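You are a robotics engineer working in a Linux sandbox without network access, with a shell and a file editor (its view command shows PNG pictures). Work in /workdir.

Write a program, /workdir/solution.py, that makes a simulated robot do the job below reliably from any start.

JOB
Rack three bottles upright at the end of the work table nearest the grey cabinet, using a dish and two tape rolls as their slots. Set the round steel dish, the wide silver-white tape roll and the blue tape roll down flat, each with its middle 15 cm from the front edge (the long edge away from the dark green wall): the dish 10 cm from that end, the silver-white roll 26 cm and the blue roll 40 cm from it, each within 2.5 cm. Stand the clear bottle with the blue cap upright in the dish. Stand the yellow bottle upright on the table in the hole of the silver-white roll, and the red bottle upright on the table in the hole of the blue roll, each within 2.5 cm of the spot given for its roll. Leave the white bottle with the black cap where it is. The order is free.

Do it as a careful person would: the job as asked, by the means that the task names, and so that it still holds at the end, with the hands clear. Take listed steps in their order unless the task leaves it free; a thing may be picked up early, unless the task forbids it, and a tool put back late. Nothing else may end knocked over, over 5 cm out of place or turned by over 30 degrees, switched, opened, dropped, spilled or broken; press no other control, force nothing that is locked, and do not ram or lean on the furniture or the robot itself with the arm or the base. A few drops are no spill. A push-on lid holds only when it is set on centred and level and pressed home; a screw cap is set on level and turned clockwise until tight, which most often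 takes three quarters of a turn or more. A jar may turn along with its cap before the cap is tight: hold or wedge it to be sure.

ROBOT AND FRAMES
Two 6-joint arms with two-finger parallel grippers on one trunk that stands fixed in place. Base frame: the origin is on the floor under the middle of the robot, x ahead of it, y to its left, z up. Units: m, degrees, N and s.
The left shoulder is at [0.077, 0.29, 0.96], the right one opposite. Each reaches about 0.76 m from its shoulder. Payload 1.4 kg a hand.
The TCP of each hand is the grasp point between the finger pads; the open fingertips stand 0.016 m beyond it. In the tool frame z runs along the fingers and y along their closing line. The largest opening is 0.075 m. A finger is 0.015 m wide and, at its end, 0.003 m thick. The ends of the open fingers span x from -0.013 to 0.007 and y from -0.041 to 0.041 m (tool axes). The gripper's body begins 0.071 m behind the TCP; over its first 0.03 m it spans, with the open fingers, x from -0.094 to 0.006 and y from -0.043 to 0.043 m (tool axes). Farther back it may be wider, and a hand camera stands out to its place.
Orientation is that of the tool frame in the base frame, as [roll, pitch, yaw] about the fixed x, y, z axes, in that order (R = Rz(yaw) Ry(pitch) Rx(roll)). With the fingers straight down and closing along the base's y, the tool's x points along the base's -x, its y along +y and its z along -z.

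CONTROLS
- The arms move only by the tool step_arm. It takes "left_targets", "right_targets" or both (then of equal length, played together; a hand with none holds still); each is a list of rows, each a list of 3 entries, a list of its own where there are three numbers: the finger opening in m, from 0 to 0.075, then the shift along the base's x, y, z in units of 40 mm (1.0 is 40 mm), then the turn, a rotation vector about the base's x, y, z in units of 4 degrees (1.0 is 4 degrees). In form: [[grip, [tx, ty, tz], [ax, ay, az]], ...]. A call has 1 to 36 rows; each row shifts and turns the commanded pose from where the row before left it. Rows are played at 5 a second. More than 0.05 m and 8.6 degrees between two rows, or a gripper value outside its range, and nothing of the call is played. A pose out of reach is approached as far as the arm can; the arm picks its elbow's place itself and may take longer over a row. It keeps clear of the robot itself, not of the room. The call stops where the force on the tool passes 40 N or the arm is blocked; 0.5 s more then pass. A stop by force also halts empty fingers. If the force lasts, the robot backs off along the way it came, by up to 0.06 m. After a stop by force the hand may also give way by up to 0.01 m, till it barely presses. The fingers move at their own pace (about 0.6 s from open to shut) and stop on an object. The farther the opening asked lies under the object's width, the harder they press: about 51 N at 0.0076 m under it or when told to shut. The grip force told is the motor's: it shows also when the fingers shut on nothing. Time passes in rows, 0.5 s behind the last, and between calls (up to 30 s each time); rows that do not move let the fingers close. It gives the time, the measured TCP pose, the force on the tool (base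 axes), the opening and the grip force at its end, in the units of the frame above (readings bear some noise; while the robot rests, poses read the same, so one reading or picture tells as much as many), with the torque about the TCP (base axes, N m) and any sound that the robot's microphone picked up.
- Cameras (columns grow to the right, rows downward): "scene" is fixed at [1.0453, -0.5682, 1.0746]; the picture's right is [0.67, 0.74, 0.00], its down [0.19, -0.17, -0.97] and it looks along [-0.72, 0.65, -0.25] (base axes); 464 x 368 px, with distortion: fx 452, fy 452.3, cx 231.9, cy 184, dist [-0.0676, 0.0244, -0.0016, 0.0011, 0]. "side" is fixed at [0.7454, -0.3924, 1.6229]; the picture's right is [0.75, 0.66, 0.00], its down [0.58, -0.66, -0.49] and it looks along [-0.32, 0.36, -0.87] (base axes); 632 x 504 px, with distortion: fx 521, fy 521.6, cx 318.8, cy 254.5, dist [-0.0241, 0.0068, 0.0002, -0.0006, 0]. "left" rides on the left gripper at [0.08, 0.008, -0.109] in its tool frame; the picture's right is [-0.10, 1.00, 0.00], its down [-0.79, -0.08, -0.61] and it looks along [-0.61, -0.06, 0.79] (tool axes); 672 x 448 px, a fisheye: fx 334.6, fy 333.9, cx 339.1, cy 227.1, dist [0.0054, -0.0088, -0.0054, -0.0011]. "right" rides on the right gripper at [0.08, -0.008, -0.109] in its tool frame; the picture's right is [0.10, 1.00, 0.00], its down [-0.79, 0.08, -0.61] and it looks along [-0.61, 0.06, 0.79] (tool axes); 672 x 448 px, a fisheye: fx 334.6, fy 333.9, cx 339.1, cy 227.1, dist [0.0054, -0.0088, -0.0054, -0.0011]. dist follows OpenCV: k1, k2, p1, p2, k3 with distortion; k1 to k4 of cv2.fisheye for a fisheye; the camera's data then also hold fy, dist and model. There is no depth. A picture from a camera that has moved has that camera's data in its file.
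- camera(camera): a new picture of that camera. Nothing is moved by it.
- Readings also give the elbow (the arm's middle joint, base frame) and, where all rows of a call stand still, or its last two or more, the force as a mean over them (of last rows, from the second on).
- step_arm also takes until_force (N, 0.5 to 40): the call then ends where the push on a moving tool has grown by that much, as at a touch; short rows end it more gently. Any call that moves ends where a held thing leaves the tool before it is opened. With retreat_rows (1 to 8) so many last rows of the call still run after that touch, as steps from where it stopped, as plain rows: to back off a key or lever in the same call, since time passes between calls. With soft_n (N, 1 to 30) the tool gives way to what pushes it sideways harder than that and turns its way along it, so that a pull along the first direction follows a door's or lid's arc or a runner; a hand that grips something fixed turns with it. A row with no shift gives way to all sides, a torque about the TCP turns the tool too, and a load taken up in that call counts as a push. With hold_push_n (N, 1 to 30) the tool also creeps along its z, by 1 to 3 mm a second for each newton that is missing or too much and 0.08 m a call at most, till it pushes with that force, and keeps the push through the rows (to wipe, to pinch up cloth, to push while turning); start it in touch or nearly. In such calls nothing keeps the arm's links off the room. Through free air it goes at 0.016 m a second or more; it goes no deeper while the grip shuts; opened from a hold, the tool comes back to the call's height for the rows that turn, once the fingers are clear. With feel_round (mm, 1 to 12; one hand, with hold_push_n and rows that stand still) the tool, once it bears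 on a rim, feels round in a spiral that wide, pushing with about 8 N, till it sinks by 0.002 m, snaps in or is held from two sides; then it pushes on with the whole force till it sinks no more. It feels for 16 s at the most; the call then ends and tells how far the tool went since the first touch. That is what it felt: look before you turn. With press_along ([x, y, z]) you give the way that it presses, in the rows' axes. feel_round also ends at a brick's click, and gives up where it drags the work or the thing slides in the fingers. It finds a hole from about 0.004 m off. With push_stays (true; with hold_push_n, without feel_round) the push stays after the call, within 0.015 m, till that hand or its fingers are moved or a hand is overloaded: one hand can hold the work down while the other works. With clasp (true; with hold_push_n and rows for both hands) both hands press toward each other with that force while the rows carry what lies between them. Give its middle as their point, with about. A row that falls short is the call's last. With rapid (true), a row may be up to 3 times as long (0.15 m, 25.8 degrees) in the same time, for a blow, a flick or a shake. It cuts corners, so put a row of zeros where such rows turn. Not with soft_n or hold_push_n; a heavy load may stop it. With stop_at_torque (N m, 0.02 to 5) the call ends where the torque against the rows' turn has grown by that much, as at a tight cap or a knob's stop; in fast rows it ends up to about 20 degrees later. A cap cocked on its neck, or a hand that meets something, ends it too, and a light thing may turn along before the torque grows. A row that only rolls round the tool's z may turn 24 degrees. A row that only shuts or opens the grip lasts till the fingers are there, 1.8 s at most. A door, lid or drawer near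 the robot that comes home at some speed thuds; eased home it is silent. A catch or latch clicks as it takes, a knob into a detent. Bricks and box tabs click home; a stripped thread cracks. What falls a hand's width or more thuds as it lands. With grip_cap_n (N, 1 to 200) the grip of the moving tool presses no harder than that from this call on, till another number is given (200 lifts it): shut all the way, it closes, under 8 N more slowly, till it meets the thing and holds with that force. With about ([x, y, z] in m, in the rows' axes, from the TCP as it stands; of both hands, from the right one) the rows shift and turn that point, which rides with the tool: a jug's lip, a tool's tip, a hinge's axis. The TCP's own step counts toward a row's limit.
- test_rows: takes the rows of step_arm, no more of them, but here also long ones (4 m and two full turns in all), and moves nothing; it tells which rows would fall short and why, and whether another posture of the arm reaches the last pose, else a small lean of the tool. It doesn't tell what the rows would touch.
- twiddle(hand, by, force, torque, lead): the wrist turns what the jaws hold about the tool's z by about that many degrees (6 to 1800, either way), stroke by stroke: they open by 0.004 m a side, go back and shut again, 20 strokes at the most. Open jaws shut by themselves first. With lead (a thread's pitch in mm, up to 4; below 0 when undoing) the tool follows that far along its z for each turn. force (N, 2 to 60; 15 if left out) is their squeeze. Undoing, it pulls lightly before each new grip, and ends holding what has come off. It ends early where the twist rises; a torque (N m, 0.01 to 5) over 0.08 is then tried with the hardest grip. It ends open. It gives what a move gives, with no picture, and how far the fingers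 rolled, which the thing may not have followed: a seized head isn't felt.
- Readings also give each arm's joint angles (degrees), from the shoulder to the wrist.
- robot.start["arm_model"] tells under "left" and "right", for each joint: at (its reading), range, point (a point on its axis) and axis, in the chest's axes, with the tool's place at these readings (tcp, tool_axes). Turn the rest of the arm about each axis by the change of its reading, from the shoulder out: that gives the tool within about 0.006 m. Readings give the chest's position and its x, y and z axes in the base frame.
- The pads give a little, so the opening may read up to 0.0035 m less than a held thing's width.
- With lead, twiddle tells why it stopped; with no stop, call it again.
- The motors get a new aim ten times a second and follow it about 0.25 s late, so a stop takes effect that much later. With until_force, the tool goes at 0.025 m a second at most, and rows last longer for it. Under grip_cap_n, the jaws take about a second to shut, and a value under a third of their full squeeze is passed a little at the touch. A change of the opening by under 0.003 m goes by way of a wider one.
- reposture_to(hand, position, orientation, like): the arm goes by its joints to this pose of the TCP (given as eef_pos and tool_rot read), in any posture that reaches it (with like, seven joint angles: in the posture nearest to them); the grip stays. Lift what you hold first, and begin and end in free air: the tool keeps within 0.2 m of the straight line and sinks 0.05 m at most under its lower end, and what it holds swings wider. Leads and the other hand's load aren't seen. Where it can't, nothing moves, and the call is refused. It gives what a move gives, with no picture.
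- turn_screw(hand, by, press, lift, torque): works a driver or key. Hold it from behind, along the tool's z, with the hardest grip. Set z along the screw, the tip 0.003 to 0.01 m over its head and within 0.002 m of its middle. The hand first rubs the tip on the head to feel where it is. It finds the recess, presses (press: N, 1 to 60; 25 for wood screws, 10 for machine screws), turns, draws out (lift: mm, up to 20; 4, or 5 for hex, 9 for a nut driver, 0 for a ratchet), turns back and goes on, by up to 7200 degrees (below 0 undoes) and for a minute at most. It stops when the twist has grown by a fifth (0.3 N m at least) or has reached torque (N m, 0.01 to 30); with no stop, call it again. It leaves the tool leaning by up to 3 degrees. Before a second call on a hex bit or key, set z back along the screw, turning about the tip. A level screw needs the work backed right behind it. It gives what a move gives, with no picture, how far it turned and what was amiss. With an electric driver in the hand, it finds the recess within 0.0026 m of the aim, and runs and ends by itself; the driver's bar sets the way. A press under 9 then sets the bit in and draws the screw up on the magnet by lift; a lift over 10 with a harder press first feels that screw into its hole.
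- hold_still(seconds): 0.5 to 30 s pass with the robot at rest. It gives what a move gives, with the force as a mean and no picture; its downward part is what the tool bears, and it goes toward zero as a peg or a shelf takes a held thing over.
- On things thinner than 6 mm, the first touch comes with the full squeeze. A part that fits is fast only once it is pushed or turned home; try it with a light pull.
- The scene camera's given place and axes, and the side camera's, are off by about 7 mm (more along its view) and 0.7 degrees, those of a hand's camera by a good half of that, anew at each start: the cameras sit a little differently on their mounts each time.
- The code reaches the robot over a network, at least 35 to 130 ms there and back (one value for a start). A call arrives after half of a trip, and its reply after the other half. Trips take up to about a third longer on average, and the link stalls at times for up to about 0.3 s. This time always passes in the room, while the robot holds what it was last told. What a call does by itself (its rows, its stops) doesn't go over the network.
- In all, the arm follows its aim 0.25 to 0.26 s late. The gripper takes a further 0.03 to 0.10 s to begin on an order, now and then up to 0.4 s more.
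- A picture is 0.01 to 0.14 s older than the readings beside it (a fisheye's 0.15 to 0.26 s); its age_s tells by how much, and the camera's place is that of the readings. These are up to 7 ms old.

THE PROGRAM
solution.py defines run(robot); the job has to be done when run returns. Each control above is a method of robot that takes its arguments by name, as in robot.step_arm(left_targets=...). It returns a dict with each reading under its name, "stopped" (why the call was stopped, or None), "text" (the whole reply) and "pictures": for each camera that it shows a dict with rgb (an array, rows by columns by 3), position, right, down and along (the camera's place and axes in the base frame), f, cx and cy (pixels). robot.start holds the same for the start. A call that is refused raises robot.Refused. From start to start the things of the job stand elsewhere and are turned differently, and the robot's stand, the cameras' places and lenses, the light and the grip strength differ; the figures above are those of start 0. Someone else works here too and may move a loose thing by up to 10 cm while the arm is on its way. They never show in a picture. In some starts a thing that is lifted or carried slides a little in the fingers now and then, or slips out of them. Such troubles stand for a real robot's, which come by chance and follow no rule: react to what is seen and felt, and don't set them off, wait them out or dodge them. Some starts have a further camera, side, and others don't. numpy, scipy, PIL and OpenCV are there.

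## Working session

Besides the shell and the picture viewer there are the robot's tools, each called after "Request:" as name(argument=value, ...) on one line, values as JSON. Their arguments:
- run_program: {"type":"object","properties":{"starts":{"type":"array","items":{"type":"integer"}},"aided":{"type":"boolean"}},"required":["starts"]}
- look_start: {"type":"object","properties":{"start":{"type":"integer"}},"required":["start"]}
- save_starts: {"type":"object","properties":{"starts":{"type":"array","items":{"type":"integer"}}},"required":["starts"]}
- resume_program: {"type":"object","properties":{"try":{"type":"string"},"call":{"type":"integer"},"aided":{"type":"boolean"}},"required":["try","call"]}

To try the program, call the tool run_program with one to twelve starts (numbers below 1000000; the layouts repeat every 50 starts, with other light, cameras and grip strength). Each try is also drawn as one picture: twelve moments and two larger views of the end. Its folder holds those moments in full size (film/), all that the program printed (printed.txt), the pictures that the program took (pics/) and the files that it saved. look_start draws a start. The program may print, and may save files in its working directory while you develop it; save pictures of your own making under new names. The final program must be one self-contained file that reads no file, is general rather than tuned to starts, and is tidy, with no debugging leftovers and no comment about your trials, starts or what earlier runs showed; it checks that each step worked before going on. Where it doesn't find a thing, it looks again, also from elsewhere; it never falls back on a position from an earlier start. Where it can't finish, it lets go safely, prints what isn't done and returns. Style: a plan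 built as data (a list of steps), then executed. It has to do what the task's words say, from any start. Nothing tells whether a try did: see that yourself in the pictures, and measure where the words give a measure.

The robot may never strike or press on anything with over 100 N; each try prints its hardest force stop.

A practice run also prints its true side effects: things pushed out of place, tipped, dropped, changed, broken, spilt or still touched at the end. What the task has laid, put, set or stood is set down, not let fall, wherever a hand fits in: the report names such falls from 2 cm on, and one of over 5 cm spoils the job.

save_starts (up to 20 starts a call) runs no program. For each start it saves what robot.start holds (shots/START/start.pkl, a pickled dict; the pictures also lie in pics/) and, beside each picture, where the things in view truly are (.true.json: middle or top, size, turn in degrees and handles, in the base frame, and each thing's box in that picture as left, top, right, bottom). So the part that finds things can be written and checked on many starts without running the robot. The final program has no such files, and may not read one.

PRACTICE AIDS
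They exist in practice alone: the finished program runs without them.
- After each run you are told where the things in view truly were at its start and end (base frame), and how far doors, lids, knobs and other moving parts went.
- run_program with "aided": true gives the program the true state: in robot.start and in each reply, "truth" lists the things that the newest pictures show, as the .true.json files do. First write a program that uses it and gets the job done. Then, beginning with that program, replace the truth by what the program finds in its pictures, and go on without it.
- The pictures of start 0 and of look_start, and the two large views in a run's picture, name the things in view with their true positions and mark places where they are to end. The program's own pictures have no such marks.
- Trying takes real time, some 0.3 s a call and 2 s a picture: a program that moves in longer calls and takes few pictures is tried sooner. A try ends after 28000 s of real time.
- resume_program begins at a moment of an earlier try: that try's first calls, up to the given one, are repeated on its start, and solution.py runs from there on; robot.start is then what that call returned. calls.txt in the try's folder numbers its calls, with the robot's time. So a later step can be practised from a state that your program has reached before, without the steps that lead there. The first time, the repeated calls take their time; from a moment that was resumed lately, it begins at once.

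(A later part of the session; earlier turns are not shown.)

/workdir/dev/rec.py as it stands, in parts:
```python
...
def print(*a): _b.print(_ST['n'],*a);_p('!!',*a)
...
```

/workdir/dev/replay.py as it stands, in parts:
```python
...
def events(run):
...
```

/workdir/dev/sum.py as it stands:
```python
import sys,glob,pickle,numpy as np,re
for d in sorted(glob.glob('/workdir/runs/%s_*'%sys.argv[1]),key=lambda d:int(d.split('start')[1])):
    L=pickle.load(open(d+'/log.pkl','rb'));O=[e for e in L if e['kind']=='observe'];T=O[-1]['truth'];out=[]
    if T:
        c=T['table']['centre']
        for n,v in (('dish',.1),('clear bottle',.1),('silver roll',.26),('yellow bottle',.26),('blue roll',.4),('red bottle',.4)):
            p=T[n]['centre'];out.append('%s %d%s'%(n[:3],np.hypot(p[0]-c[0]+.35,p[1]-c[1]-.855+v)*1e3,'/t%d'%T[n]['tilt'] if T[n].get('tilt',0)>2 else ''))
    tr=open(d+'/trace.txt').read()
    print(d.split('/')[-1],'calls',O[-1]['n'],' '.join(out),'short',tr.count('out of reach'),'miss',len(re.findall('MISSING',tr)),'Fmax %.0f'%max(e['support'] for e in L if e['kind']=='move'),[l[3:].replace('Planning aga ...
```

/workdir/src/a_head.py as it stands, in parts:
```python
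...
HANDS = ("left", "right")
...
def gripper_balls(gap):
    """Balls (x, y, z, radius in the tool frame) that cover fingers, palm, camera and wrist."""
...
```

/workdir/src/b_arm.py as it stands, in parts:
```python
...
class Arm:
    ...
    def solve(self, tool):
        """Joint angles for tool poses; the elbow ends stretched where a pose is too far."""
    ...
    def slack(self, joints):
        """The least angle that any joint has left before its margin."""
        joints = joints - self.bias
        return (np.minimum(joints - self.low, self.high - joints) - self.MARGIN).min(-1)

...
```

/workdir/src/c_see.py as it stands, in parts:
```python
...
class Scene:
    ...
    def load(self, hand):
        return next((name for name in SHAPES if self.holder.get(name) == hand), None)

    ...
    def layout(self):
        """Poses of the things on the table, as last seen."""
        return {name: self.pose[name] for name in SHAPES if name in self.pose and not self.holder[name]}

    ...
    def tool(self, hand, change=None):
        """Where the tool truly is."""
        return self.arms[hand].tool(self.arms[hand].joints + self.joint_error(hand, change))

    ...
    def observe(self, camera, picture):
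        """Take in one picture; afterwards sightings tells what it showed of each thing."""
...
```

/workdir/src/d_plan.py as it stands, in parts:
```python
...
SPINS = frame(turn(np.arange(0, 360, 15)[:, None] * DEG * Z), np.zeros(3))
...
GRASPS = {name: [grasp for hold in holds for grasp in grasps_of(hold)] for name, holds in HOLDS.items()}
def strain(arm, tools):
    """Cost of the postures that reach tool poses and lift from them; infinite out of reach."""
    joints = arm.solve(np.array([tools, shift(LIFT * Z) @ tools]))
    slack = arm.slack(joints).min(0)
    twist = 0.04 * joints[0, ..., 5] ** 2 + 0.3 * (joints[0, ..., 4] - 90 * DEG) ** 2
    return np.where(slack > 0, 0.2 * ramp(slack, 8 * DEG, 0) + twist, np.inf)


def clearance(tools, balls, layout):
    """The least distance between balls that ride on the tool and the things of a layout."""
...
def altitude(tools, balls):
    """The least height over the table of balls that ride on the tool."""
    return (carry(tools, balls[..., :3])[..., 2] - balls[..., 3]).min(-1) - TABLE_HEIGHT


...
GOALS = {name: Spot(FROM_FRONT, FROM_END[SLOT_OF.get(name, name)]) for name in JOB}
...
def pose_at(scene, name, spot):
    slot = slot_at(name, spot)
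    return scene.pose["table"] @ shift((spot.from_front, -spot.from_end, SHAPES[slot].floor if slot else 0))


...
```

Request:
run_program(starts=[18,19,20,21,22,23], aided=true)

```text
start 18: the program ran to its end; ended at 385 s after 200 calls; force stops 0; side effects: none; picture: runs/009_start18/film.png
truly, at the start (base frame, m): steel parts dish middle [0.56, -0.044, 0.781], turned 90.0 degrees; work table middle [0.88, -0.375, 0.38], turned -90.0 degrees; distilled water bottle middle [0.457, 0.224, 0.844], turned -5.0 degrees; stock parts dish top [0.56, -0.044, 0.774], turned 90.0 degrees; duct tape middle [0.427, -0.206, 0.784], turned -9.0 degrees; guitar polish bottle middle [0.409, 0.006, 0.824], turned 160.0 degrees; masking tape middle [0.58, -0.21, 0.772], turned -90.0 degrees; string cleaner bottle middle [0.439, -0.094, 0.824], turned -160.0 degrees; bottle cap middle [0.439, -0.094, 0.883], turned -160.0 degrees; bottle cap middle [0.457, 0.224, 0.923], turned -5.0 degrees; bottle cap middle [0.409, 0.006, 0.883], turned 160.0 degrees; bottle cap middle [0.5, -0.33, 0.883], turned -90.0 degrees; fret polish bottle middle [0.5, -0.33, 0.824], turned -90.0 degrees
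truly, at the end (base frame, m): steel parts dish middle [0.533, 0.375, 0.781], turned 121.0 degrees; work table middle [0.88, -0.375, 0.38], turned -90.0 degrees; distilled water bottle middle [0.535, 0.372, 0.858], turned 18.0 degrees; stock parts dish top [0.533, 0.375, 0.774], turned 121.0 degrees; duct tape middle [0.532, 0.218, 0.784], turned 41.0 degrees; guitar polish bottle middle [0.535, 0.217, 0.824], turned -155.0 degrees; masking tape middle [0.529, 0.078, 0.772], turned -66.0 degrees; string cleaner bottle middle [0.539, 0.083, 0.824], turned -38.0 degrees; bottle cap middle [0.535, 0.372, 0.937], turned 18.0 degrees; bottle cap middle [0.535, 0.217, 0.883], turned -155.0 degrees; bottle cap middle [0.539, 0.083, 0.883], turned -38.0 degrees; bottle cap middle [0.5, -0.33, 0.883], turned -90.0 degrees; fret polish bottle middle [0.5, -0.33, 0.824], turned -90.0 degrees
truly, parts that move: tuner power button slides from 0 (shut) to 2 (open) mm: -0 at the start, -0 to -0 on the way, -0 at the end; capo lever turns from 0 (shut) to 30 (open) degrees: -0 at the start, -0 to -0 on the way, -0 at the end; winder chuck turns from 0 (shut) to 360 (open) degrees: -0 at the start, -0 to -0 on the way, -0 at the end; sanitiser lid turns from 0 (shut) to 100 (open) degrees: -0 at the start, -0 to -0 on the way, -0 at the end
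9 Planning again: the dish is not seen where it was expected
160 Planning again: TEST DROP of red bottle at 0.25 tilt 21
200 All three bottles are racked.

start 19: the program ran to its end; ended at 238 s after 115 calls; force stops 0; side effects: water bottle tipped; water bottle was dropped, not set down; picture: runs/009_start19/film.png
truly, at the start (base frame, m): steel parts dish middle [0.515, -0.11, 0.781], turned -90.0 degrees; work table middle [0.83, -0.425, 0.38], turned -90.0 degrees; distilled water bottle middle [0.424, 0.198, 0.844], turned 79.0 degrees; stock parts dish top [0.515, -0.11, 0.774], turned -90.0 degrees; duct tape middle [0.4, -0.25, 0.784], turned -90.0 degrees; guitar polish bottle middle [0.397, 0.012, 0.824], turned 105.0 degrees; masking tape middle [0.53, -0.26, 0.772], turned -90.0 degrees; string cleaner bottle middle [0.402, -0.13, 0.824], turned 104.0 degrees; bottle cap middle [0.424, 0.198, 0.923], turned 79.0 degrees; bottle cap middle [0.45, -0.38, 0.883], turned -90.0 degrees; bottle cap middle [0.397, 0.012, 0.883], turned 105.0 degrees; fret polish bottle middle [0.45, -0.38, 0.824], turned -90.0 degrees; bottle cap middle [0.402, -0.13, 0.883], turned 104.0 degrees
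truly, at the end (base frame, m): steel parts dish middle [0.482, 0.326, 0.781], turned -19.0 degrees; work table middle [0.83, -0.425, 0.38], turned -90.0 degrees; distilled water bottle middle [0.5, 0.334, 0.816], turned 126.0 degrees; duct tape middle [0.4, -0.25, 0.784], turned -90.0 degrees; guitar polish bottle middle [0.397, 0.012, 0.824], turned 105.0 degrees; masking tape middle [0.483, 0.027, 0.772], turned -74.0 degrees; string cleaner bottle middle [0.485, 0.03, 0.824], turned 104.0 degrees; bottle cap middle [0.45, -0.38, 0.883], turned -90.0 degrees; bottle cap middle [0.397, 0.012, 0.883], turned 105.0 degrees; fret polish bottle middle [0.45, -0.38, 0.824], turned -90.0 degrees; bottle cap middle [0.485, 0.03, 0.883], turned 104.0 degrees; bottle cap middle [0.562, 0.383, 0.826], turned 126.0 degrees; old string coil middle [0.65, 0.295, 0.762], turned -90.0 degrees
truly, parts that move: tuner power button slides from 0 (shut) to 2 (open) mm: -0 at the start, -0 to -0 on the way, -0 at the end; capo lever turns from 0 (shut) to 30 (open) degrees: -0 at the start, -0 to -0 on the way, -0 at the end; winder chuck turns from 0 (shut) to 360 (open) degrees: -0 at the start, -0 to -0 on the way, -0 at the end; sanitiser lid turns from 0 (shut) to 100 (open) degrees: -0 at the start, -0 to -0 on the way, -0 at the end; winder direction switch slides from -2 (shut) to 2 (open) mm: -2 at the start, -2 to -2 on the way, -2 at the end; sanitiser start button slides from 0 (shut) to 1 (open) mm: -0 at the start, -0 to -0 on the way, -0 at the end
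48 Planning again: TEST DROP of clear bottle at 0.47 tilt 25
115 Not done: silver roll, clear bottle, yellow bottle

start 20: the program ran to its end; ended at 366 s after 193 calls; force stops 0; side effects: none; picture: runs/009_start20/film.png
truly, at the start (base frame, m): steel parts dish middle [0.515, -0.06, 0.781], turned -90.0 degrees; work table middle [0.83, -0.375, 0.38], turned -90.0 degrees; distilled water bottle middle [0.39, 0.188, 0.844], turned 128.0 degrees; stock parts dish top [0.515, -0.06, 0.774], turned -90.0 degrees; duct tape middle [0.4, -0.2, 0.784], turned -90.0 degrees; guitar polish bottle middle [0.386, 0.085, 0.824], turned -137.0 degrees; masking tape middle [0.53, -0.21, 0.772], turned -90.0 degrees; string cleaner bottle middle [0.38, -0.093, 0.824], turned -125.0 degrees; bottle cap middle [0.39, 0.188, 0.923], turned 128.0 degrees; bottle cap middle [0.386, 0.085, 0.883], turned -137.0 degrees; bottle cap middle [0.45, -0.33, 0.883], turned -90.0 degrees; fret polish bottle middle [0.45, -0.33, 0.824], turned -90.0 degrees; bottle cap middle [0.38, -0.093, 0.883], turned -125.0 degrees; bench tuner middle [0.66, 0.125, 0.777], turned -82.0 degrees; old string coil middle [0.65, 0.345, 0.762], turned -90.0 degrees; old string coil middle [0.68, 0.245, 0.762], turned -90.0 degrees
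truly, at the end (base frame, m): steel parts dish middle [0.486, 0.376, 0.781], turned -59.0 degrees; work table middle [0.83, -0.375, 0.38], turned -90.0 degrees; distilled water bottle middle [0.484, 0.376, 0.858], turned 139.0 degrees; stock parts dish top [0.486, 0.376, 0.774], turned -59.0 degrees; duct tape middle [0.483, 0.217, 0.784], turned -28.0 degrees; guitar polish bottle middle [0.485, 0.217, 0.824], turned -122.0 degrees; masking tape middle [0.482, 0.077, 0.772], turned -48.0 degrees; string cleaner bottle middle [0.483, 0.079, 0.824], turned -110.0 degrees; bottle cap middle [0.484, 0.376, 0.937], turned 139.0 degrees; bottle cap middle [0.485, 0.217, 0.883], turned -122.0 degrees; bottle cap middle [0.483, 0.079, 0.883], turned -110.0 degrees; bottle cap middle [0.45, -0.33, 0.883], turned -90.0 degrees; fret polish bottle middle [0.45, -0.33, 0.824], turned -90.0 degrees; old string coil middle [0.65, 0.345, 0.762], turned -90.0 degrees; old string coil middle [0.68, 0.245, 0.762], turned -90.0 degrees
truly, parts that move: tuner power button slides from 0 (shut) to 2 (open) mm: -0 at the start, -0 to -0 on the way, -0 at the end; winder chuck turns from 0 (shut) to 360 (open) degrees: -0 at the start, -0 to -0 on the way, -0 at the end; sanitiser lid turns from 0 (shut) to 100 (open) degrees: -0 at the start, -0 to -0 on the way, -0 at the end; capo lever turns from 0 (shut) to 30 (open) degrees: -0 at the start, -0 to -0 on the way, -0 at the end
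47 Planning again: TEST DROP of clear bottle at 0.45 tilt 20
81 Planning again: the silver roll is not seen where it was expected
193 All three bottles are racked.

start 21: the program ran to its end; ended at 389 s after 202 calls; force stops 0; side effects: none; picture: runs/009_start21/film.png
truly, at the start (base frame, m): steel parts dish middle [0.495, -0.063, 0.781], turned 3.0 degrees; work table middle [0.83, -0.375, 0.38], turned -90.0 degrees; distilled water bottle middle [0.43, 0.117, 0.844], turned -172.0 degrees; stock parts dish top [0.495, -0.063, 0.774], turned 3.0 degrees; duct tape middle [0.38, -0.23, 0.784], turned -97.0 degrees; guitar polish bottle middle [0.363, 0.012, 0.824], turned 120.0 degrees; masking tape middle [0.53, -0.21, 0.772], turned -90.0 degrees; string cleaner bottle middle [0.377, -0.079, 0.824], turned -94.0 degrees; bottle cap middle [0.43, 0.117, 0.923], turned -172.0 degrees; bottle cap middle [0.363, 0.012, 0.883], turned 120.0 degrees; bottle cap middle [0.45, -0.33, 0.883], turned -90.0 degrees; fret polish bottle middle [0.45, -0.33, 0.824], turned -90.0 degrees; bottle cap middle [0.377, -0.079, 0.883], turned -94.0 degrees
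truly, at the end (base frame, m): steel parts dish middle [0.48, 0.378, 0.781], turned 32.0 degrees; work table middle [0.83, -0.375, 0.38], turned -90.0 degrees; distilled water bottle middle [0.483, 0.373, 0.858], turned -129.0 degrees; stock parts dish top [0.48, 0.378, 0.774], turned 32.0 degrees; duct tape middle [0.481, 0.218, 0.784], turned -49.0 degrees; guitar polish bottle middle [0.488, 0.218, 0.824], turned -92.0 degrees; masking tape middle [0.484, 0.079, 0.772], turned -72.0 degrees; string cleaner bottle middle [0.484, 0.082, 0.824], turned -78.0 degrees; bottle cap middle [0.483, 0.373, 0.937], turned -129.0 degrees; bottle cap middle [0.488, 0.218, 0.883], turned -92.0 degrees; bottle cap middle [0.484, 0.082, 0.883], turned -78.0 degrees; bottle cap middle [0.45, -0.33, 0.883], turned -90.0 degrees; fret polish bottle middle [0.45, -0.33, 0.824], turned -90.0 degrees; old string coil middle [0.65, 0.345, 0.762], turned -90.0 degrees
truly, parts that move: tuner power button slides from 0 (shut) to 2 (open) mm: -0 at the start, -0 to -0 on the way, -0 at the end; capo lever turns from 0 (shut) to 30 (open) degrees: -0 at the start, -0 to -0 on the way, -0 at the end; winder chuck turns from 0 (shut) to 360 (open) degrees: -0 at the start, -0 to -0 on the way, -0 at the end; sanitiser lid turns from 0 (shut) to 100 (open) degrees: -0 at the start, -0 to -0 on the way, -0 at the end; sanitiser start button slides from 0 (shut) to 1 (open) mm: -0 at the start, -0 to -0 on the way, -0 at the end
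63 Planning again: the silver roll is not seen where it was expected
110 Planning again: TEST DROP of yellow bottle at 0.45 tilt 18
202 All three bottles are racked.

start 22: the program ran to its end; ended at 396 s after 210 calls; force stops 0; side effects: none; picture: runs/009_start22/film.png
truly, at the start (base frame, m): steel parts dish middle [0.545, -0.05, 0.781], turned -3.0 degrees; work table middle [0.88, -0.425, 0.38], turned -90.0 degrees; distilled water bottle middle [0.414, 0.123, 0.844], turned -126.0 degrees; stock parts dish top [0.545, -0.05, 0.774], turned -3.0 degrees; duct tape middle [0.432, -0.255, 0.784], turned -95.0 degrees; guitar polish bottle middle [0.412, 0.004, 0.824], turned -5.0 degrees; masking tape middle [0.58, -0.26, 0.772], turned -90.0 degrees; string cleaner bottle middle [0.417, -0.124, 0.824], turned 168.0 degrees; bottle cap middle [0.414, 0.123, 0.923], turned -126.0 degrees; bottle cap middle [0.417, -0.124, 0.883], turned 168.0 degrees; bottle cap middle [0.412, 0.004, 0.883], turned -5.0 degrees; bottle cap middle [0.5, -0.38, 0.883], turned -90.0 degrees; fret polish bottle middle [0.5, -0.38, 0.824], turned -90.0 degrees
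truly, at the end (base frame, m): steel parts dish middle [0.537, 0.327, 0.781], turned 72.0 degrees; work table middle [0.88, -0.425, 0.38], turned -90.0 degrees; distilled water bottle middle [0.537, 0.327, 0.858], turned -99.0 degrees; stock parts dish top [0.537, 0.327, 0.774], turned 72.0 degrees; duct tape middle [0.532, 0.168, 0.784], turned 73.0 degrees; guitar polish bottle middle [0.535, 0.167, 0.824], turned -5.0 degrees; masking tape middle [0.531, 0.028, 0.772], turned -72.0 degrees; string cleaner bottle middle [0.536, 0.025, 0.824], turned -177.0 degrees; bottle cap middle [0.537, 0.327, 0.937], turned -99.0 degrees; bottle cap middle [0.535, 0.167, 0.883], turned -5.0 degrees; bottle cap middle [0.5, -0.38, 0.883], turned -90.0 degrees; bottle cap middle [0.536, 0.025, 0.883], turned -177.0 degrees; fret polish bottle middle [0.5, -0.38, 0.824], turned -90.0 degrees
truly, parts that move: tuner power button slides from 0 (shut) to 2 (open) mm: -0 at the start, -0 to -0 on the way, -0 at the end; capo lever turns from 0 (shut) to 30 (open) degrees: -0 at the start, -0 to -0 on the way, -0 at the end; winder chuck turns from 0 (shut) to 360 (open) degrees: -0 at the start, -0 to -0 on the way, -0 at the end; sanitiser lid turns from 0 (shut) to 100 (open) degrees: -0 at the start, -0 to -0 on the way, -0 at the end; sanitiser start button slides from 0 (shut) to 1 (open) mm: -0 at the start, -0 to -0 on the way, -0 at the end
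126 Planning again: TEST DROP of yellow bottle at 0.28 tilt 22
210 All three bottles are racked.

start 23: the program ran to its end; ended at 359 s after 190 calls; force stops 0; side effects: none; picture: runs/009_start23/film.png
truly, at the start (base frame, m): steel parts dish middle [0.515, -0.11, 0.781], turned -90.0 degrees; work table middle [0.83, -0.425, 0.38], turned -90.0 degrees; distilled water bottle middle [0.37, 0.18, 0.844], turned 105.0 degrees; stock parts dish top [0.515, -0.11, 0.774], turned -90.0 degrees; duct tape middle [0.397, -0.266, 0.784], turned 2.0 degrees; guitar polish bottle middle [0.354, -0.044, 0.824], turned 115.0 degrees; masking tape middle [0.53, -0.26, 0.772], turned -90.0 degrees; string cleaner bottle middle [0.383, -0.116, 0.824], turned 79.0 degrees; bottle cap middle [0.37, 0.18, 0.923], turned 105.0 degrees; bottle cap middle [0.354, -0.044, 0.883], turned 115.0 degrees; bottle cap middle [0.45, -0.38, 0.883], turned -90.0 degrees; bottle cap middle [0.383, -0.116, 0.883], turned 79.0 degrees; fret polish bottle middle [0.45, -0.38, 0.824], turned -90.0 degrees; bench tuner middle [0.66, 0.075, 0.777], turned -82.0 degrees; tuner power button middle [0.689, 0.043, 0.795], slid to -0.0 (shut 0.0, open 0.002); old string coil middle [0.68, 0.195, 0.762], turned -90.0 degrees
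truly, at the end (base frame, m): steel parts dish middle [0.485, 0.324, 0.781], turned -44.0 degrees; work table middle [0.83, -0.425, 0.38], turned -90.0 degrees; distilled water bottle middle [0.483, 0.323, 0.858], turned 119.0 degrees; stock parts dish top [0.485, 0.324, 0.774], turned -44.0 degrees; duct tape middle [0.481, 0.172, 0.784], turned 43.0 degrees; guitar polish bottle middle [0.482, 0.173, 0.824], turned 146.0 degrees; masking tape middle [0.483, 0.032, 0.772], turned -88.0 degrees; string cleaner bottle middle [0.494, 0.025, 0.824], turned -17.0 degrees; bottle cap middle [0.483, 0.323, 0.937], turned 119.0 degrees; bottle cap middle [0.482, 0.173, 0.883], turned 146.0 degrees; bottle cap middle [0.45, -0.38, 0.883], turned -90.0 degrees; bottle cap middle [0.494, 0.025, 0.883], turned -17.0 degrees; fret polish bottle middle [0.45, -0.38, 0.824], turned -90.0 degrees; old string coil middle [0.65, 0.295, 0.762], turned -90.0 degrees
truly, parts that move: tuner power button slides from 0 (shut) to 2 (open) mm: -0 at the start, -0 to -0 on the way, -0 at the end; capo lever turns from 0 (shut) to 30 (open) degrees: -0 at the start, -0 to -0 on the way, -0 at the end; winder chuck turns from 0 (shut) to 360 (open) degrees: -0 at the start, -0 to -0 on the way, -0 at the end; sanitiser lid turns from 0 (shut) to 100 (open) degrees: -0 at the start, -0 to -0 on the way, -0 at the end
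151 Planning again: TEST DROP of red bottle at 0.12 tilt 17
190 All three bottles are racked.
```

```bash
cd /workdir && python3 dev/sum.py 009; for s in 18 19 20 21 22 23; do echo == $s; grep -A9 'TEST DROP' runs/009_start$s/trace.txt | grep -E 'LOOK|STEP|!!' | cut -c1-250; done; tail -12 runs/009_start19/trace.txt | cut -c1-250
```

```text
009_start18 calls 200 dis 5 cle 9 sil 2 yel 5 blu 2 red 9 short 2 miss 0 Fmax 5 ['the dish is not seen where it was expected', 'TEST DROP of red bottle at 0.25 tilt 21']
009_start19 calls 115 dis 4 cle 20/t82 sil 427 yel 178 blu 4 red 5 short 0 miss 5 Fmax 4 ['TEST DROP of clear bottle at 0.47 tilt 25', 'Not done: silver roll, clear bottle, yellow bottle']
009_start20 calls 193 dis 7 cle 5 sil 4 yel 5 blu 3 red 3 short 0 miss 0 Fmax 5 ['TEST DROP of clear bottle at 0.45 tilt 20', 'the silver roll is not seen where it was expected']
009_start21 calls 202 dis 1 cle 7 sil 2 yel 8 blu 4 red 4 short 0 miss 0 Fmax 3 ['the silver roll is not seen where it was expected', 'TEST DROP of yellow bottle at 0.45 tilt 18']
009_start22 calls 210 dis 7 cle 7 sil 2 yel 5 blu 2 red 7 short 0 miss 0 Fmax 5 ['TEST DROP of yellow bottle at 0.28 tilt 22']
009_start23 calls 190 dis 7 cle 7 sil 2 yel 3 blu 3 red 14 short 0 miss 1 Fmax 4 ['TEST DROP of red bottle at 0.12 tilt 17']
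== 18
!! Planning again: TEST DROP of red bottle at 0.25 tilt 21
  162 LOOK scene 2.3s blu 1.0/0.85 e=-1,1,1 | yel 0.8/0.72 e=0,2,0 | red 1.0/0.65 e=-8,-3,-3 tilt 93/90 | cle 0.9/0.75 e=0,2,0 | whi 1.0/0.88 e=-1,1,0 | sil 0.9/0.99 e=-1,1,0 | dis 0.9/0.94 e=-1,1,0 | tab 0.95
  163 LOOK side 0.4s blu 0.9/0.84 e=-1,1,1 | yel 0.8/0.74 e=-1,2,0 | red 1.0/0.85 e=-1,4,2 tilt 93/90 | cle 0.9/0.74 e=0,2,0 | whi 1.0/0.91 e=0,1,0 | sil 0.8/0.97 e=-1,1,0 | dis 0.9/0.80 e=-1,1,0 | tab 0.94
  164 LOOK left 0.4s blu 0.7/0.91 e=0,1,1 | yel 0.8/0.74 e=-1,2,0 | red 1.0/0.75 e=-1,3,1 tilt 93/90 | cle 0.4/0.91 e=-1,1,0 | whi 1.0/0.79 e=0,2,0 | sil 0.9/0.97 e=-1,1,0 | dis 0.8/0.94 e=-1,1,0 | tab 0.89
STEP red bottle right (0.15, 0.4) p70 y-90 o68
== 19
!! Planning again: TEST DROP of clear bottle at 0.47 tilt 25
   50 LOOK scene 2.5s blu 1.0/0.91 e=-1,3,1 | yel 1.0/0.76 e=-1,2,0 | red 1.0/0.68 e=0,2,0 | cle MISSING | whi 1.0/0.74 e=-1,3,0 | sil 0.8/0.99 e=-1,2,0 | dis 1.0/0.56 e=0,2,0 | tab 0.96
   51 LOOK side 2.3s blu 1.0/0.81 e=-1,2,1 | yel 1.0/0.70 e=-1,2,0 | red 1.0/0.62 e=-1,2,0 | cle MISSING | whi 1.0/0.77 e=0,3,0 | sil 0.7/0.95 e=-1,2,0 | dis 0.6/0.84 e=-2,2,0 | tab 0.97
   52 LOOK left 2.4s blu 0.7/0.83 e=-1,2,1 | yel 1.0/0.76 e=-1,2,0 | red 1.0/0.78 e=0,2,0 | cle MISSING | whi 0.3/0.93 e=-1,2,0 | sil 0.6/0.99 e=-1,3,0 | dis 0.9/0.87 e=-2,2,0 | tab 0.81
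== 20
!! Planning again: TEST DROP of clear bottle at 0.45 tilt 20
   49 LOOK scene 0.5s blu 1.0/0.91 e=-1,2,1 | yel 1.0/0.74 e=0,1,0 | red 0.9/0.70 e=-1,1,0 | cle 1.0/0.87 e=-1,3,0 | whi 1.0/0.78 e=0,2,0 | sil 0.9/0.97 e=0,2,0 | dis 1.0/0.65 e=0,2,0 | tab 0.92
   50 LOOK side 0.3s blu 1.0/0.83 e=-1,2,1 | yel 0.7/0.82 e=0,1,0 | red 1.0/0.76 e=-1,1,0 | cle 1.0/0.95 e=0,2,0 | whi 1.0/0.85 e=0,2,0 | sil 0.7/0.97 e=-1,2,0 | dis 0.6/1.00 e=-1,1,0 | tab 1.00
   51 LOOK left 0.3s blu 0.9/0.72 e=-1,2,1 | yel 0.9/0.71 e=0,1,0 | red 1.0/0.75 e=-1,1,0 | cle 0.8/0.99 e=0,2,0 | whi 0.4/0.82 e=0,2,0 | sil 0.6/0.95 e=-1,2,0 | dis 0.9/0.96 e=0,1,0 | tab 0.88
STEP clear bottle left (0.15, 0.1) p10 y15 o66
   53 LOOK left 0.3s blu 0.9/0.73 e=-1,2,1 | yel 0.9/0.87 e=0,2,0 | red 0.7/0.85 e=-1,1,0 | cle 1.0/0.97 e=0,2,0 | sil 0.1/0.91 e=-1,2,0 | dis 0.9/0.96 e=0,1,0 | tab 0.93
== 21
!! Planning again: TEST DROP of yellow bottle at 0.45 tilt 18
  112 LOOK scene 2.5s blu 1.0/0.91 e=-1,2,1 | yel 0.9/0.63 e=-9,7,0 tilt 98/90 | red 1.0/0.67 e=0,0,0 | cle 0.8/0.80 e=-2,2,0 | whi 1.0/0.89 e=0,1,0 | sil 1.0/0.97 e=0,1,0 | dis 0.8/0.48 e=0,1,0 | tab 0.90
  113 LOOK side 0.3s blu 1.0/0.85 e=-1,2,1 | yel 1.0/0.72 e=1,-1,4 tilt 98/90 | red 0.9/0.83 e=0,1,0 | cle 0.9/0.86 e=-1,2,0 | whi 0.9/0.93 e=0,1,0 | sil 1.0/0.96 e=-1,2,0 | dis 0.9/0.76 e=-1,2,0 | tab 0.98
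  114 LOOK left 2.2s blu 1.0/0.81 e=-1,2,1 | yel 1.0/0.75 e=0,0,-2 tilt 93/90 | red 1.0/0.78 e=0,1,0 | cle 0.5/0.84 e=-2,2,0 | whi 0.7/0.69 e=-1,1,0 | sil 1.0/0.99 e=-1,2,0 | dis 0.9/0.95 e=-1,1,0 | tab 0.92
STEP yellow bottle left (0.15, 0.26) p70 y-149 o50
  116 LOOK left 0.3s blu 0.7/0.85 e=-1,1,1 | yel 0.8/0.83 e=0,1,-1 tilt 90/90 | red 0.9/0.88 e=0,1,0 | whi 1.0/0.86 e=0,1,0 | tab 0.76
== 22
!! Planning again: TEST DROP of yellow bottle at 0.28 tilt 22
  128 LOOK scene 0.6s blu 1.0/0.82 e=-1,1,0 | yel 1.0/0.76 e=-1,1,0 | red 1.0/0.80 e=0,1,0 | cle 0.8/0.88 e=-1,2,0 | whi 1.0/0.81 e=-1,0,0 | sil 1.0/0.99 e=0,1,0 | dis 0.8/0.64 e=0,2,0 | tab 0.97
  129 LOOK side 0.3s blu 1.0/0.81 e=-1,1,0 | yel 1.0/0.86 e=-1,1,0 | red 0.9/0.79 e=0,1,0 | cle 1.0/0.79 e=0,1,0 | whi 1.0/0.91 e=-1,0,0 | sil 1.0/0.95 e=0,2,0 | dis 0.9/0.57 e=1,2,0 | tab 0.84
  130 LOOK left 0.4s blu 1.0/0.80 e=-1,1,0 | yel 1.0/0.80 e=0,1,0 | red 1.0/0.67 e=0,1,0 | cle 0.6/0.87 e=-1,1,0 | whi 0.8/0.70 e=-1,0,0 | sil 0.9/0.99 e=-1,2,0 | dis 0.8/0.94 e=0,1,0 | tab 0.88
STEP yellow bottle left (0.15, 0.26) p10 y-15 o75
  132 LOOK left 0.4s blu 0.5/0.80 e=0,1,0 | yel 0.9/0.88 e=-1,1,0 | red 0.9/0.77 e=0,1,0 | cle 0.5/0.81 e=-1,1,0 | whi 1.0/0.65 e=0,0,0 | sil 1.0/0.99 e=-1,2,0 | dis 0.6/0.85 e=0,1,0 | tab 0.88
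== 23
!! Planning again: TEST DROP of red bottle at 0.12 tilt 17
  154 LOOK scene 2.7s blu 0.9/0.68 e=-3,-1,1 | yel 0.7/0.92 e=1,2,0 | red MISSING | cle 1.0/0.86 e=0,1,0 | whi 1.0/0.79 e=0,2,0 | sil 0.8/0.96 e=0,2,0 | dis 0.8/0.91 e=0,1,0 | tab 1.00
  155 LOOK side 2.5s blu 1.0/0.81 e=-2,0,1 | yel 0.7/0.70 e=0,2,0 | red 1.0/0.82 e=-4,7,-5 tilt 84/83 | cle 0.8/0.73 e=0,1,0 | whi 0.9/0.89 e=-1,0,0 | sil 0.8/0.94 e=0,2,0 | dis 0.6/0.56 e=0,2,0 | tab 1.00
  156 LOOK left 0.4s blu 0.9/0.83 e=-1,1,1 | yel 0.5/0.87 e=0,1,0 | red 1.0/0.76 e=-1,1,0 tilt 83/83 | cle 0.7/0.89 e=0,1,0 | whi 0.4/0.94 e=-1,0,0 | sil 0.8/0.99 e=0,1,0 | dis 0.8/0.95 e=0,1,0 | tab 0.82
STEP red bottle left (0.15, 0.4) p70 y59 o68
  107 LOOK right 0.3s blu 0.6/0.98 e=-1,1,1 | yel 0.6/0.79 e=-1,2,0 | red 0.8/0.69 e=-1,1,0 | cle 0.4/0.76 e=-7,-3,-1 tilt 80/82 | dis 0.4/0.85 e=-2,2,0 | tab 1.00
  108 t=219.4 r n=16 d=[  1.3   0.6 101.6] p=[480.2  34.2 942.5] g=75.0/75.0 gf=0 F=[-4.5 -4.1 -2.4] 
  109 LOOK right 0.3s blu 0.3/1.00 e=-1,2,1 | red 0.8/0.75 e=-1,2,0 | cle 0.9/0.76 e=-7,-3,-1 tilt 80/82 | dis 0.7/0.82 e=-2,2,0 | tab 0.99
  110 t=222.1 r n= 9 d=[-0.2 -0.1 43.7] p=[480.2  33.7 991.9] g=75.0/75.0 gf=0 F=[-6.5 -5.6 -3.3] 
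  111 t=228.3 r n=27 d=[-230.7 -543.1   32.5] p=[ 248.1 -506.3 1019.2] g=75.0/75.0 gf=0 F=[-2.   3.9 -3.4] 
        err [ 0.3  0.1 -2.6] top 33
  112 t=231.9 l n=14 d=[  74.7 -234.2    2.2] p=[ 304.   277.4 1018.4] g=75.0/75.0 gf=0 F=[-1.4  1.3 -0.8] 
        err [-0.8 -0.9 -0.1] top 2
  113 LOOK scene 3.1s blu 0.8/0.88 e=-1,2,1 | yel 1.0/0.78 e=-1,2,0 | red 0.8/0.60 e=-1,2,0 | cle 0.7/0.33 e=-7,-3,-1 tilt 80/82 | whi 1.0/0.74 e=-1,2,0 | sil 0.9/0.99 e=-1,2,0 | dis 0.7/0.74 e=-2,2,0 | tab 0.96
  114 LOOK side 2.7s blu 0.8/0.95 e=-1,2,1 | yel 0.9/0.74 e=-1,2,0 | red 0.8/0.73 e=-1,2,0 | cle 0.7/0.48 e=-7,-3,-1 tilt 80/82 | whi 1.0/0.79 e=0,2,0 | sil 1.0/0.98 e=-1,2,0 | dis 0.5/1.00 e=-2,2,0 | tab 0.95
  115 LOOK left 2.9s blu 0.7/0.83 e=-1,2,1 | yel 1.0/0.74 e=0,2,0 | red 0.9/0.74 e=-1,2,0 | cle 0.6/0.53 e=-7,-3,-1 tilt 80/82 | whi 0.3/0.91 e=-1,2,0 | sil 0.9/0.96 e=-1,2,0 | dis 0.7/0.97 e=-2,2,0 | tab 0.81
!! Not done: silver roll, clear bottle, yellow bottle
```

```bash
cd /workdir && export OMP_NUM_THREADS=1 OPENBLAS_NUM_THREADS=1; python3 dev/replay.py 009_start19 "[50,51,52,113,114,115]" | cut -c1-230 | head -12
```

```text
50 scene 3.1s blu 1.0/0.91 e=-1,3,1 | yel 1.0/0.76 e=-1,2,0 | red 1.0/0.68 e=0,2,0 | cle MISSING | whi 1.0/0.74 e=-1,3,0 | sil 0.8/0.99 e=-1,2,0 | dis 1.0/0.56 e=0,2,0 | tab 0.96
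51 side 2.7s blu 1.0/0.81 e=-1,2,1 | yel 1.0/0.70 e=-1,2,0 | red 1.0/0.62 e=-1,2,0 | cle MISSING | whi 1.0/0.77 e=0,3,0 | sil 0.7/0.95 e=-1,2,0 | dis 0.6/0.84 e=-2,2,0 | tab 0.97
52 left 2.9s blu 0.7/0.83 e=-1,2,1 | yel 1.0/0.76 e=-1,2,0 | red 1.0/0.78 e=0,2,0 | cle MISSING | whi 0.3/0.93 e=-1,2,0 | sil 0.6/0.99 e=-1,3,0 | dis 0.9/0.87 e=-2,2,0 | tab 0.81
55 scene 2.5s blu 1.0/0.91 e=-1,3,1 | yel 1.0/0.73 e=-1,2,0 | red 1.0/0.71 e=0,2,0 | cle MISSING | whi 1.0/0.73 e=-1,2,0 | sil 0.8/0.99 e=-1,3,0 | dis 1.0/0.60 e=-2,2,0 | tab 0.96
56 side 2.5s blu 1.0/0.82 e=-1,2,1 | yel 1.0/0.72 e=-1,2,0 | red 1.0/0.66 e=-1,2,0 | cle MISSING | whi 1.0/0.77 e=-1,3,0 | sil 0.7/0.94 e=-1,2,0 | dis 0.6/0.84 e=-2,2,0 | tab 0.99
57 right 3.3s blu 0.6/0.95 e=-1,3,1 | yel 1.0/0.86 e=-1,2,0 | red 0.9/0.79 e=-1,3,0 | cle 0.9/0.79 e=-10,-10,3 tilt 80/82 | whi 1.0/0.82 e=-1,2,0 | sil 1.0/0.98 e=-1,3,0 | dis 0.8/0.79 e=-2,2,0 | tab 0.89
59 right 0.3s blu 1.0/0.94 e=-1,3,1 | yel 0.2/0.96 e=-1,2,0 | red 0.7/0.77 e=-1,2,0 | whi 0.7/0.79 e=-1,3,0 | sil 0.3/1.00 e=-1,3,0 | tab 1.00
61 right 0.3s blu 0.9/0.99 e=-1,3,1 | whi 0.4/0.72 e=-1,2,0 | sil 0.2/1.00 e=-1,3,0 | tab 0.63
63 right 0.3s blu 0.8/0.99 e=-1,3,1 | whi 0.3/0.80 e=-1,3,0 | sil 0.2/1.00 e=-2,3,0 | tab 0.70
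67 scene 3.1s yel 0.7/0.73 e=-1,2,0 | cle 0.7/0.45 e=-6,-2,-1 tilt 79/82 | whi 0.7/0.77 e=-1,3,0 | sil 0.1/1.00 e=-2,3,0 | dis 0.7/0.72 e=-2,2,0 | tab 0.98
68 right 0.3s blu* 0.7/0.98 e=-2,3,0 tilt 1/1 | whi 0.4/0.71 e=-1,3,0 | sil 0.2/1.00 e=-1,3,0 | tab 0.64
70 right 0.7s blu* 0.6/0.96 e=-3,3,1 tilt 1/1 | yel 0.4/0.77 e=-2,4,0 | cle 0.2/0.96 e=-5,-1,-2 tilt 80/82 | dis 0.2/0.41 e=-2,3,0 | tab 1.00
```

View /tmp/m.png

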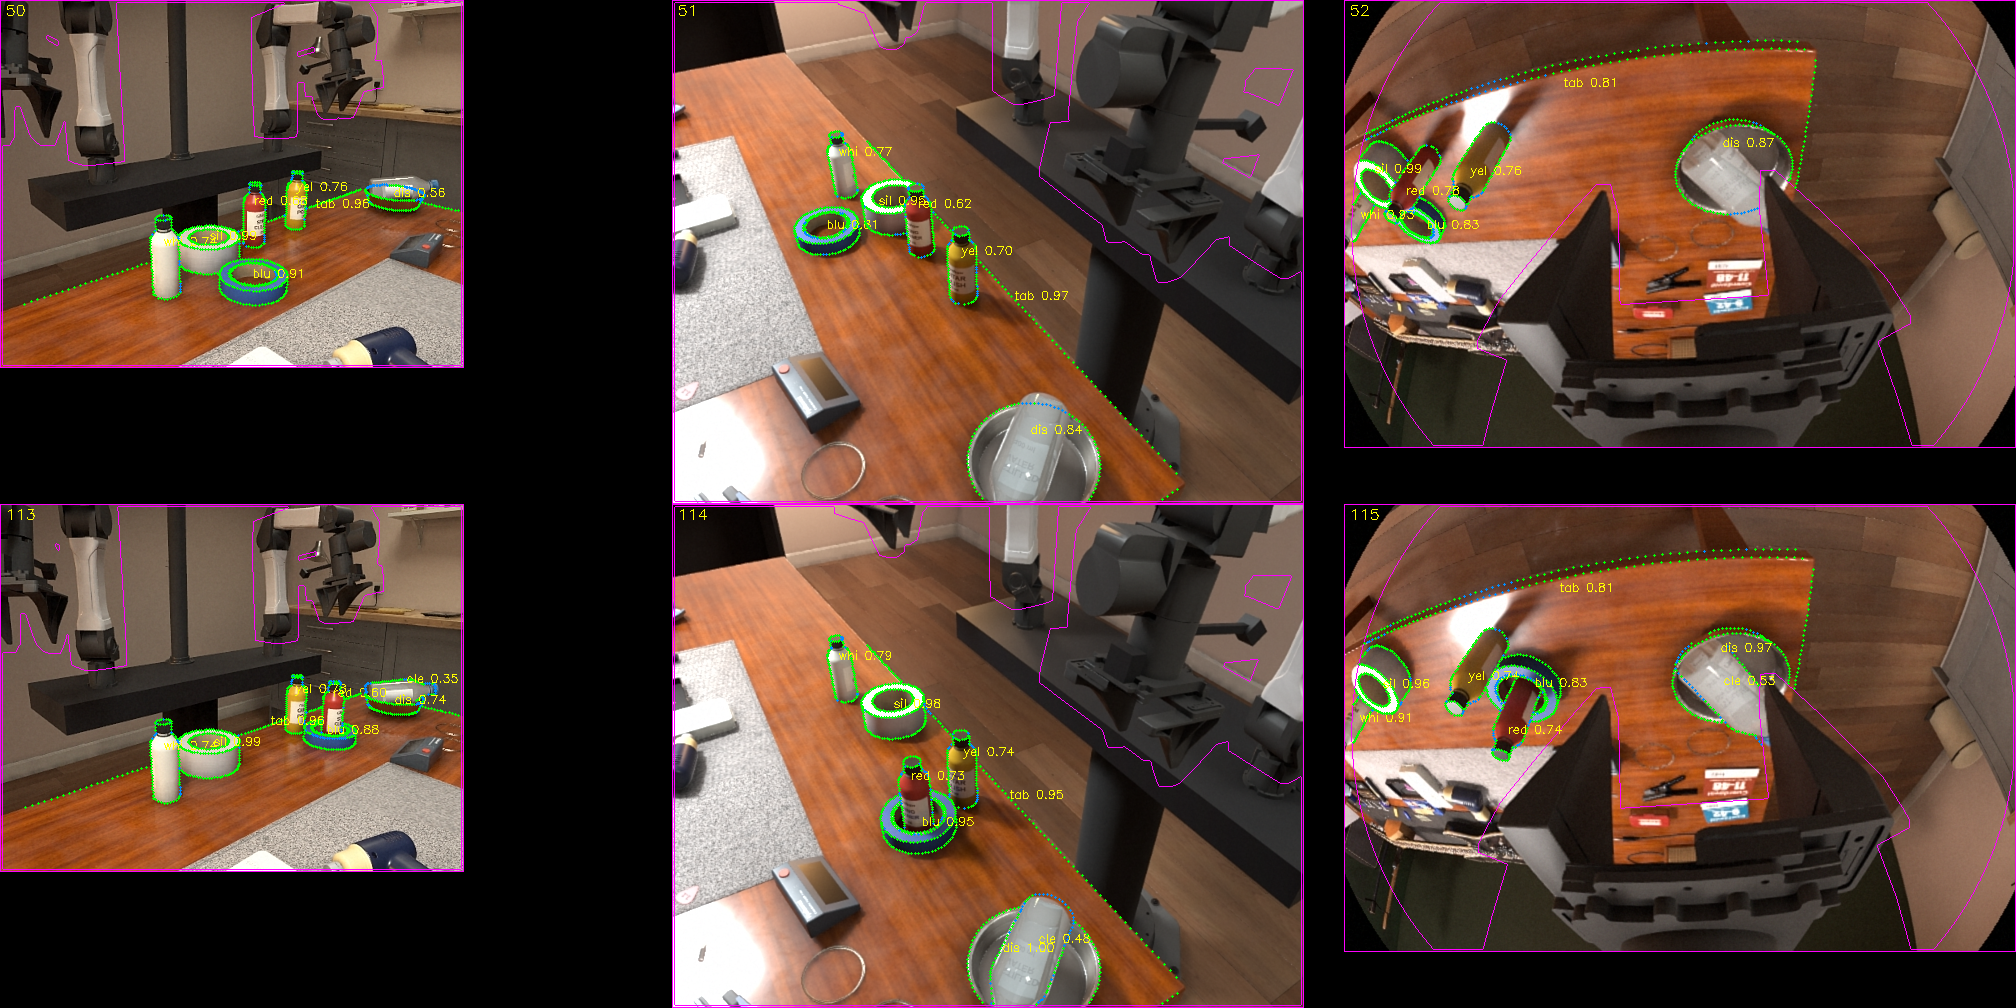

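```bash
cd /workdir && export OMP_NUM_THREADS=1 OPENBLAS_NUM_THREADS=1; cat > /tmp/t2.py <<'EOF'
import sys;sys.path.insert(0,'/workdir/dev')
from replay import *
import os
if not os.path.exists('/tmp/sc19.pkl'):
    for sc,e in events('009_start19'):
        sc.observe(e['camera'],e['pic'])
        if e['n']==57: pickle.dump(sc,open('/tmp/sc19.pkl','wb'));break
sc=pickle.load(open('/tmp/sc19.pkl','rb'))
np.set_printoptions(precision=2)
n='clear bottle';P=sc.pose[n];print(P)
for hand in HANDS:
  for g in GRASPS[n][5:]:
    out=[]
    for pose in (P,pose_at(sc,n,GOALS[n])):
        tools=pose@SPINS@g.tool;balls=gripper_balls(g.opening);on=SPINS@g.tool
        ok=abs(tools[...,2,1]-on[...,2,1])<=0.2
        st=strain(sc.arms[hand],tools);al=altitude(tools,balls);cl=clearance(tools,balls,{k:v for k,v in sc.layout().items() if k!=n})
        m=ok&(al>0.002)
        out.append('ok %d reach %d room %s slack %.0f'%(m.sum(),(m&(st<9)).sum(),(cl[m].max()*1e3).round() if m.any() else None,np.degrees(sc.arms[hand].slack(sc.arms[hand].solve(tools))[m].max()) if m.any() else -99))
        if pose is P and m.any(): out.append(str(np.degrees(sc.arms[hand].solve(tools[m][0])).round()))
    print(hand,'p%d h%.0f'%(np.degrees(np.arcsin(-g.tool[2,0])),g.tool[2,3]*1e3),out)
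print(np.degrees(sc.arms['left'].low),np.degrees(sc.arms['left'].high))
EOF
python3 /tmp/t2.py
```

```text
[[ 0.46 -0.4   0.79  0.43]
 [-0.39  0.71  0.59  0.27]
 [-0.8  -0.57  0.17  0.8 ]
 [ 0.    0.    0.    1.  ]]
left p-70 h96 ['ok 2 reach 0 room 19.0 slack -31', '[  -4.   42.   82.   62.   80. -149.]', 'ok 24 reach 3 room 18.0 slack 16']
left p-55 h96 ['ok 2 reach 0 room 19.0 slack -35', '[  -7.   57.   56.   87.   74. -155.]', 'ok 24 reach 4 room 41.0 slack 27']
left p55 h96 ['ok 2 reach 0 room 17.0 slack -21', '[-10.  83.  14. 104.  75.  21.]', 'ok 24 reach 11 room 61.0 slack 39']
left p70 h96 ['ok 2 reach 0 room 17.0 slack 4', '[-9. 65. 43. 79. 81. 26.]', 'ok 24 reach 10 room 57.0 slack 26']
left p-70 h162 ['ok 2 reach 0 room 20.0 slack -35', '[  -8.   56.   54.   77.   80. -154.]', 'ok 24 reach 2 room 67.0 slack 16']
left p-55 h162 ['ok 2 reach 0 room 20.0 slack -38', '[ -10.   78.   14.  110.   75. -159.]', 'ok 24 reach 4 room 94.0 slack 24']
left p55 h162 ['ok 2 reach 0 room 21.0 slack -22', '[-13.  83.  14. 105.  76.  18.]', 'ok 24 reach 10 room 126.0 slack 41']
left p70 h162 ['ok 2 reach 0 room 20.0 slack -16', '[-12.  79.  14.  94.  81.  22.]', 'ok 24 reach 10 room 97.0 slack 29']
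right p-70 h96 ['ok 2 reach 0 room 19.0 slack -45', '[  56.   82.   14.   96.   92. -159.]', 'ok 24 reach 0 room 18.0 slack -16']
right p-55 h96 ['ok 2 reach 0 room 19.0 slack -46', '[  55.   83.   14.  109.   87. -160.]', 'ok 24 reach 0 room 41.0 slack -16']
right p55 h96 ['ok 2 reach 0 room 17.0 slack -18', '[ 53.  86.  14. 106.  88.  18.]', 'ok 24 reach 0 room 61.0 slack -16']
right p70 h96 ['ok 2 reach 0 room 17.0 slack -16', '[54. 83. 14. 94. 92. 19.]', 'ok 24 reach 0 room 57.0 slack -16']
right p-70 h162 ['ok 2 reach 0 room 20.0 slack -46', '[  54.   81.   14.   96.   92. -160.]', 'ok 24 reach 0 room 67.0 slack -16']
right p-55 h162 ['ok 2 reach 0 room 20.0 slack -47', '[  53.   83.   14.  109.   87. -161.]', 'ok 24 reach 0 room 94.0 slack -16']
right p55 h162 ['ok 2 reach 0 room 21.0 slack -19', '[ 52.  85.  14. 106.  88.  17.]', 'ok 24 reach 0 room 126.0 slack -16']
right p70 h162 ['ok 2 reach 0 room 20.0 slack -16', '[53. 83. 14. 94. 92. 18.]', 'ok 24 reach 0 room 97.0 slack -16']
[-148.    -88.     13.78  -88.      2.   -118.  ] [173. 118. 175.  88. 178. 118.]
```

```bash
cd /workdir && export OMP_NUM_THREADS=1 OPENBLAS_NUM_THREADS=1; cat dev/p2.py dev/fake.py
```

```text
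import sys,time;sys.path.insert(0,'/workdir/dev')
from mont import *
exec(''.join(open('/workdir/src/'+f).read() for f in('a_head.py','b_arm.py','c_see.py','d_plan.py')))
exec(open('/workdir/dev/dbg.py').read())
np.set_printoptions(suppress=True,linewidth=250,precision=1)
for s in eval(sys.argv[1]):
    S,T=load(s);th,tb=truthmap(T);t=time.time()
    arms={h:Arm(h,S) for h in HANDS};sc=Scene(arms,S['pictures'])
    for n,p in th.items(): sc.lay(n,shift(p),0.01)
    sc.put('table',shift([*tb,0.76]),np.eye(6))
    P=make_plan(sc,[])
    def d(st):
        R=st.grasp.tool[:3,:3]; return '%s/%s%s[p%d y%d o%d]'%(st.thing[:3],st.hand[0],'' if st.spot==GOALS[st.thing] else str(st.spot[:2]),np.degrees(np.arcsin(-R[2,0])),np.degrees(np.arctan2(-R[0,1],R[1,1])),st.grasp.opening*1e3)
    print(s,'%.1fs'%(time.time()-t),len(P),' '.join(map(d,P)))
import sys,time;sys.path.insert(0,'/workdir/dev')
from mont import *
exec(''.join(open('/workdir/src/'+f).read() for f in('a_head.py','b_arm.py','c_see.py','d_plan.py','e_do.py')))
exec(open('/workdir/dev/dbg.py').read())
np.set_printoptions(suppress=True,linewidth=250,precision=0)
class Fake:
    class Refused(Exception): pass
    def __init__(s,S,verbose):
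        s.start=S;s.arms={h:Arm(h,S) for h in HANDS};s.T={h:a.tool(a.joints) for h,a in s.arms.items()};s.g={h:0.075 for h in HANDS};s.t=0;s.n=0;s.v=verbose;s.worst=9
    def step_arm(s,**a):
        s.n+=1
        for h in HANDS:
            zs=[];sl=[]
            for g,d,w in a.get(h+'_targets',[]):
                assert norm(d)*0.04<0.05 and norm(w)*4<8.6
                s.T[h]=frame(turn(np.array(w)*4*DEG)@s.T[h][:3,:3],s.T[h][:3,3]+np.array(d)*0.04);s.g[h]=g or W['w'];s.t+=0.2
                q=s.arms[h].solve(s.T[h]);sl.append(np.minimum(q-s.arms[h].low,s.arms[h].high-q).min());zs.append(s.T[h][2,3])
            if zs:
                s.worst=min(s.worst,min(sl))
                if s.v: print('  ',h,len(zs),s.T[h][:3,3]*1e3,'zmax %.0f slack %.0f'%(max(zs)*1e3-760,min(sl)/DEG),q/DEG)
                l=W['sc'].load(h)
                if l: W['top'][l]=max(W['top'].get(l,0),max(zs)-0.76-W['h'])
        r={'stopped':None}
        for h in HANDS: r.update({h+'_eef_pos':s.T[h][:3,3],h+'_tool_rot':Rotation.from_matrix(s.T[h][:3,:3]).as_euler('xyz',degrees=True),h+'_finger_gap':s.g[h],h+'_ft_force':[0,0,4]})
        return r
    def camera(s,camera): return {'pictures':{camera:None}}
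W={}
def obs(sc,c,p):
    W['sc']=sc
    if 'table' not in sc.pose:
        for n,p in th.items(): sc.lay(n,shift(p),0.01)
        sc.put('table',shift([*tb,0.76]),np.eye(6))
    sc.sightings={n:Sighting(1,1) for n in SHAPES}
Scene.observe=obs
do=Worker.do
def do2(s,st):
    W['w']=st.grasp.width;W['h']=st.grasp.tool[2,3]
    if len(starts)<3: print(st.thing,st.hand,st.spot)
    do(s,st)
Worker.do=do2
starts=eval(sys.argv[1])
for s in starts:
    S,T=load(s);th,tb=truthmap(T);t=time.time();f=Fake(S,len(starts)<3);W['top']={}
    run(f);print(s,'cpu %.1f'%(time.time()-t),'calls',f.n,'t %.0f'%f.t,'worst slack %.1f'%(f.worst/DEG),{k[:3]:round(v*1e3) for k,v in W['top'].items()})
```

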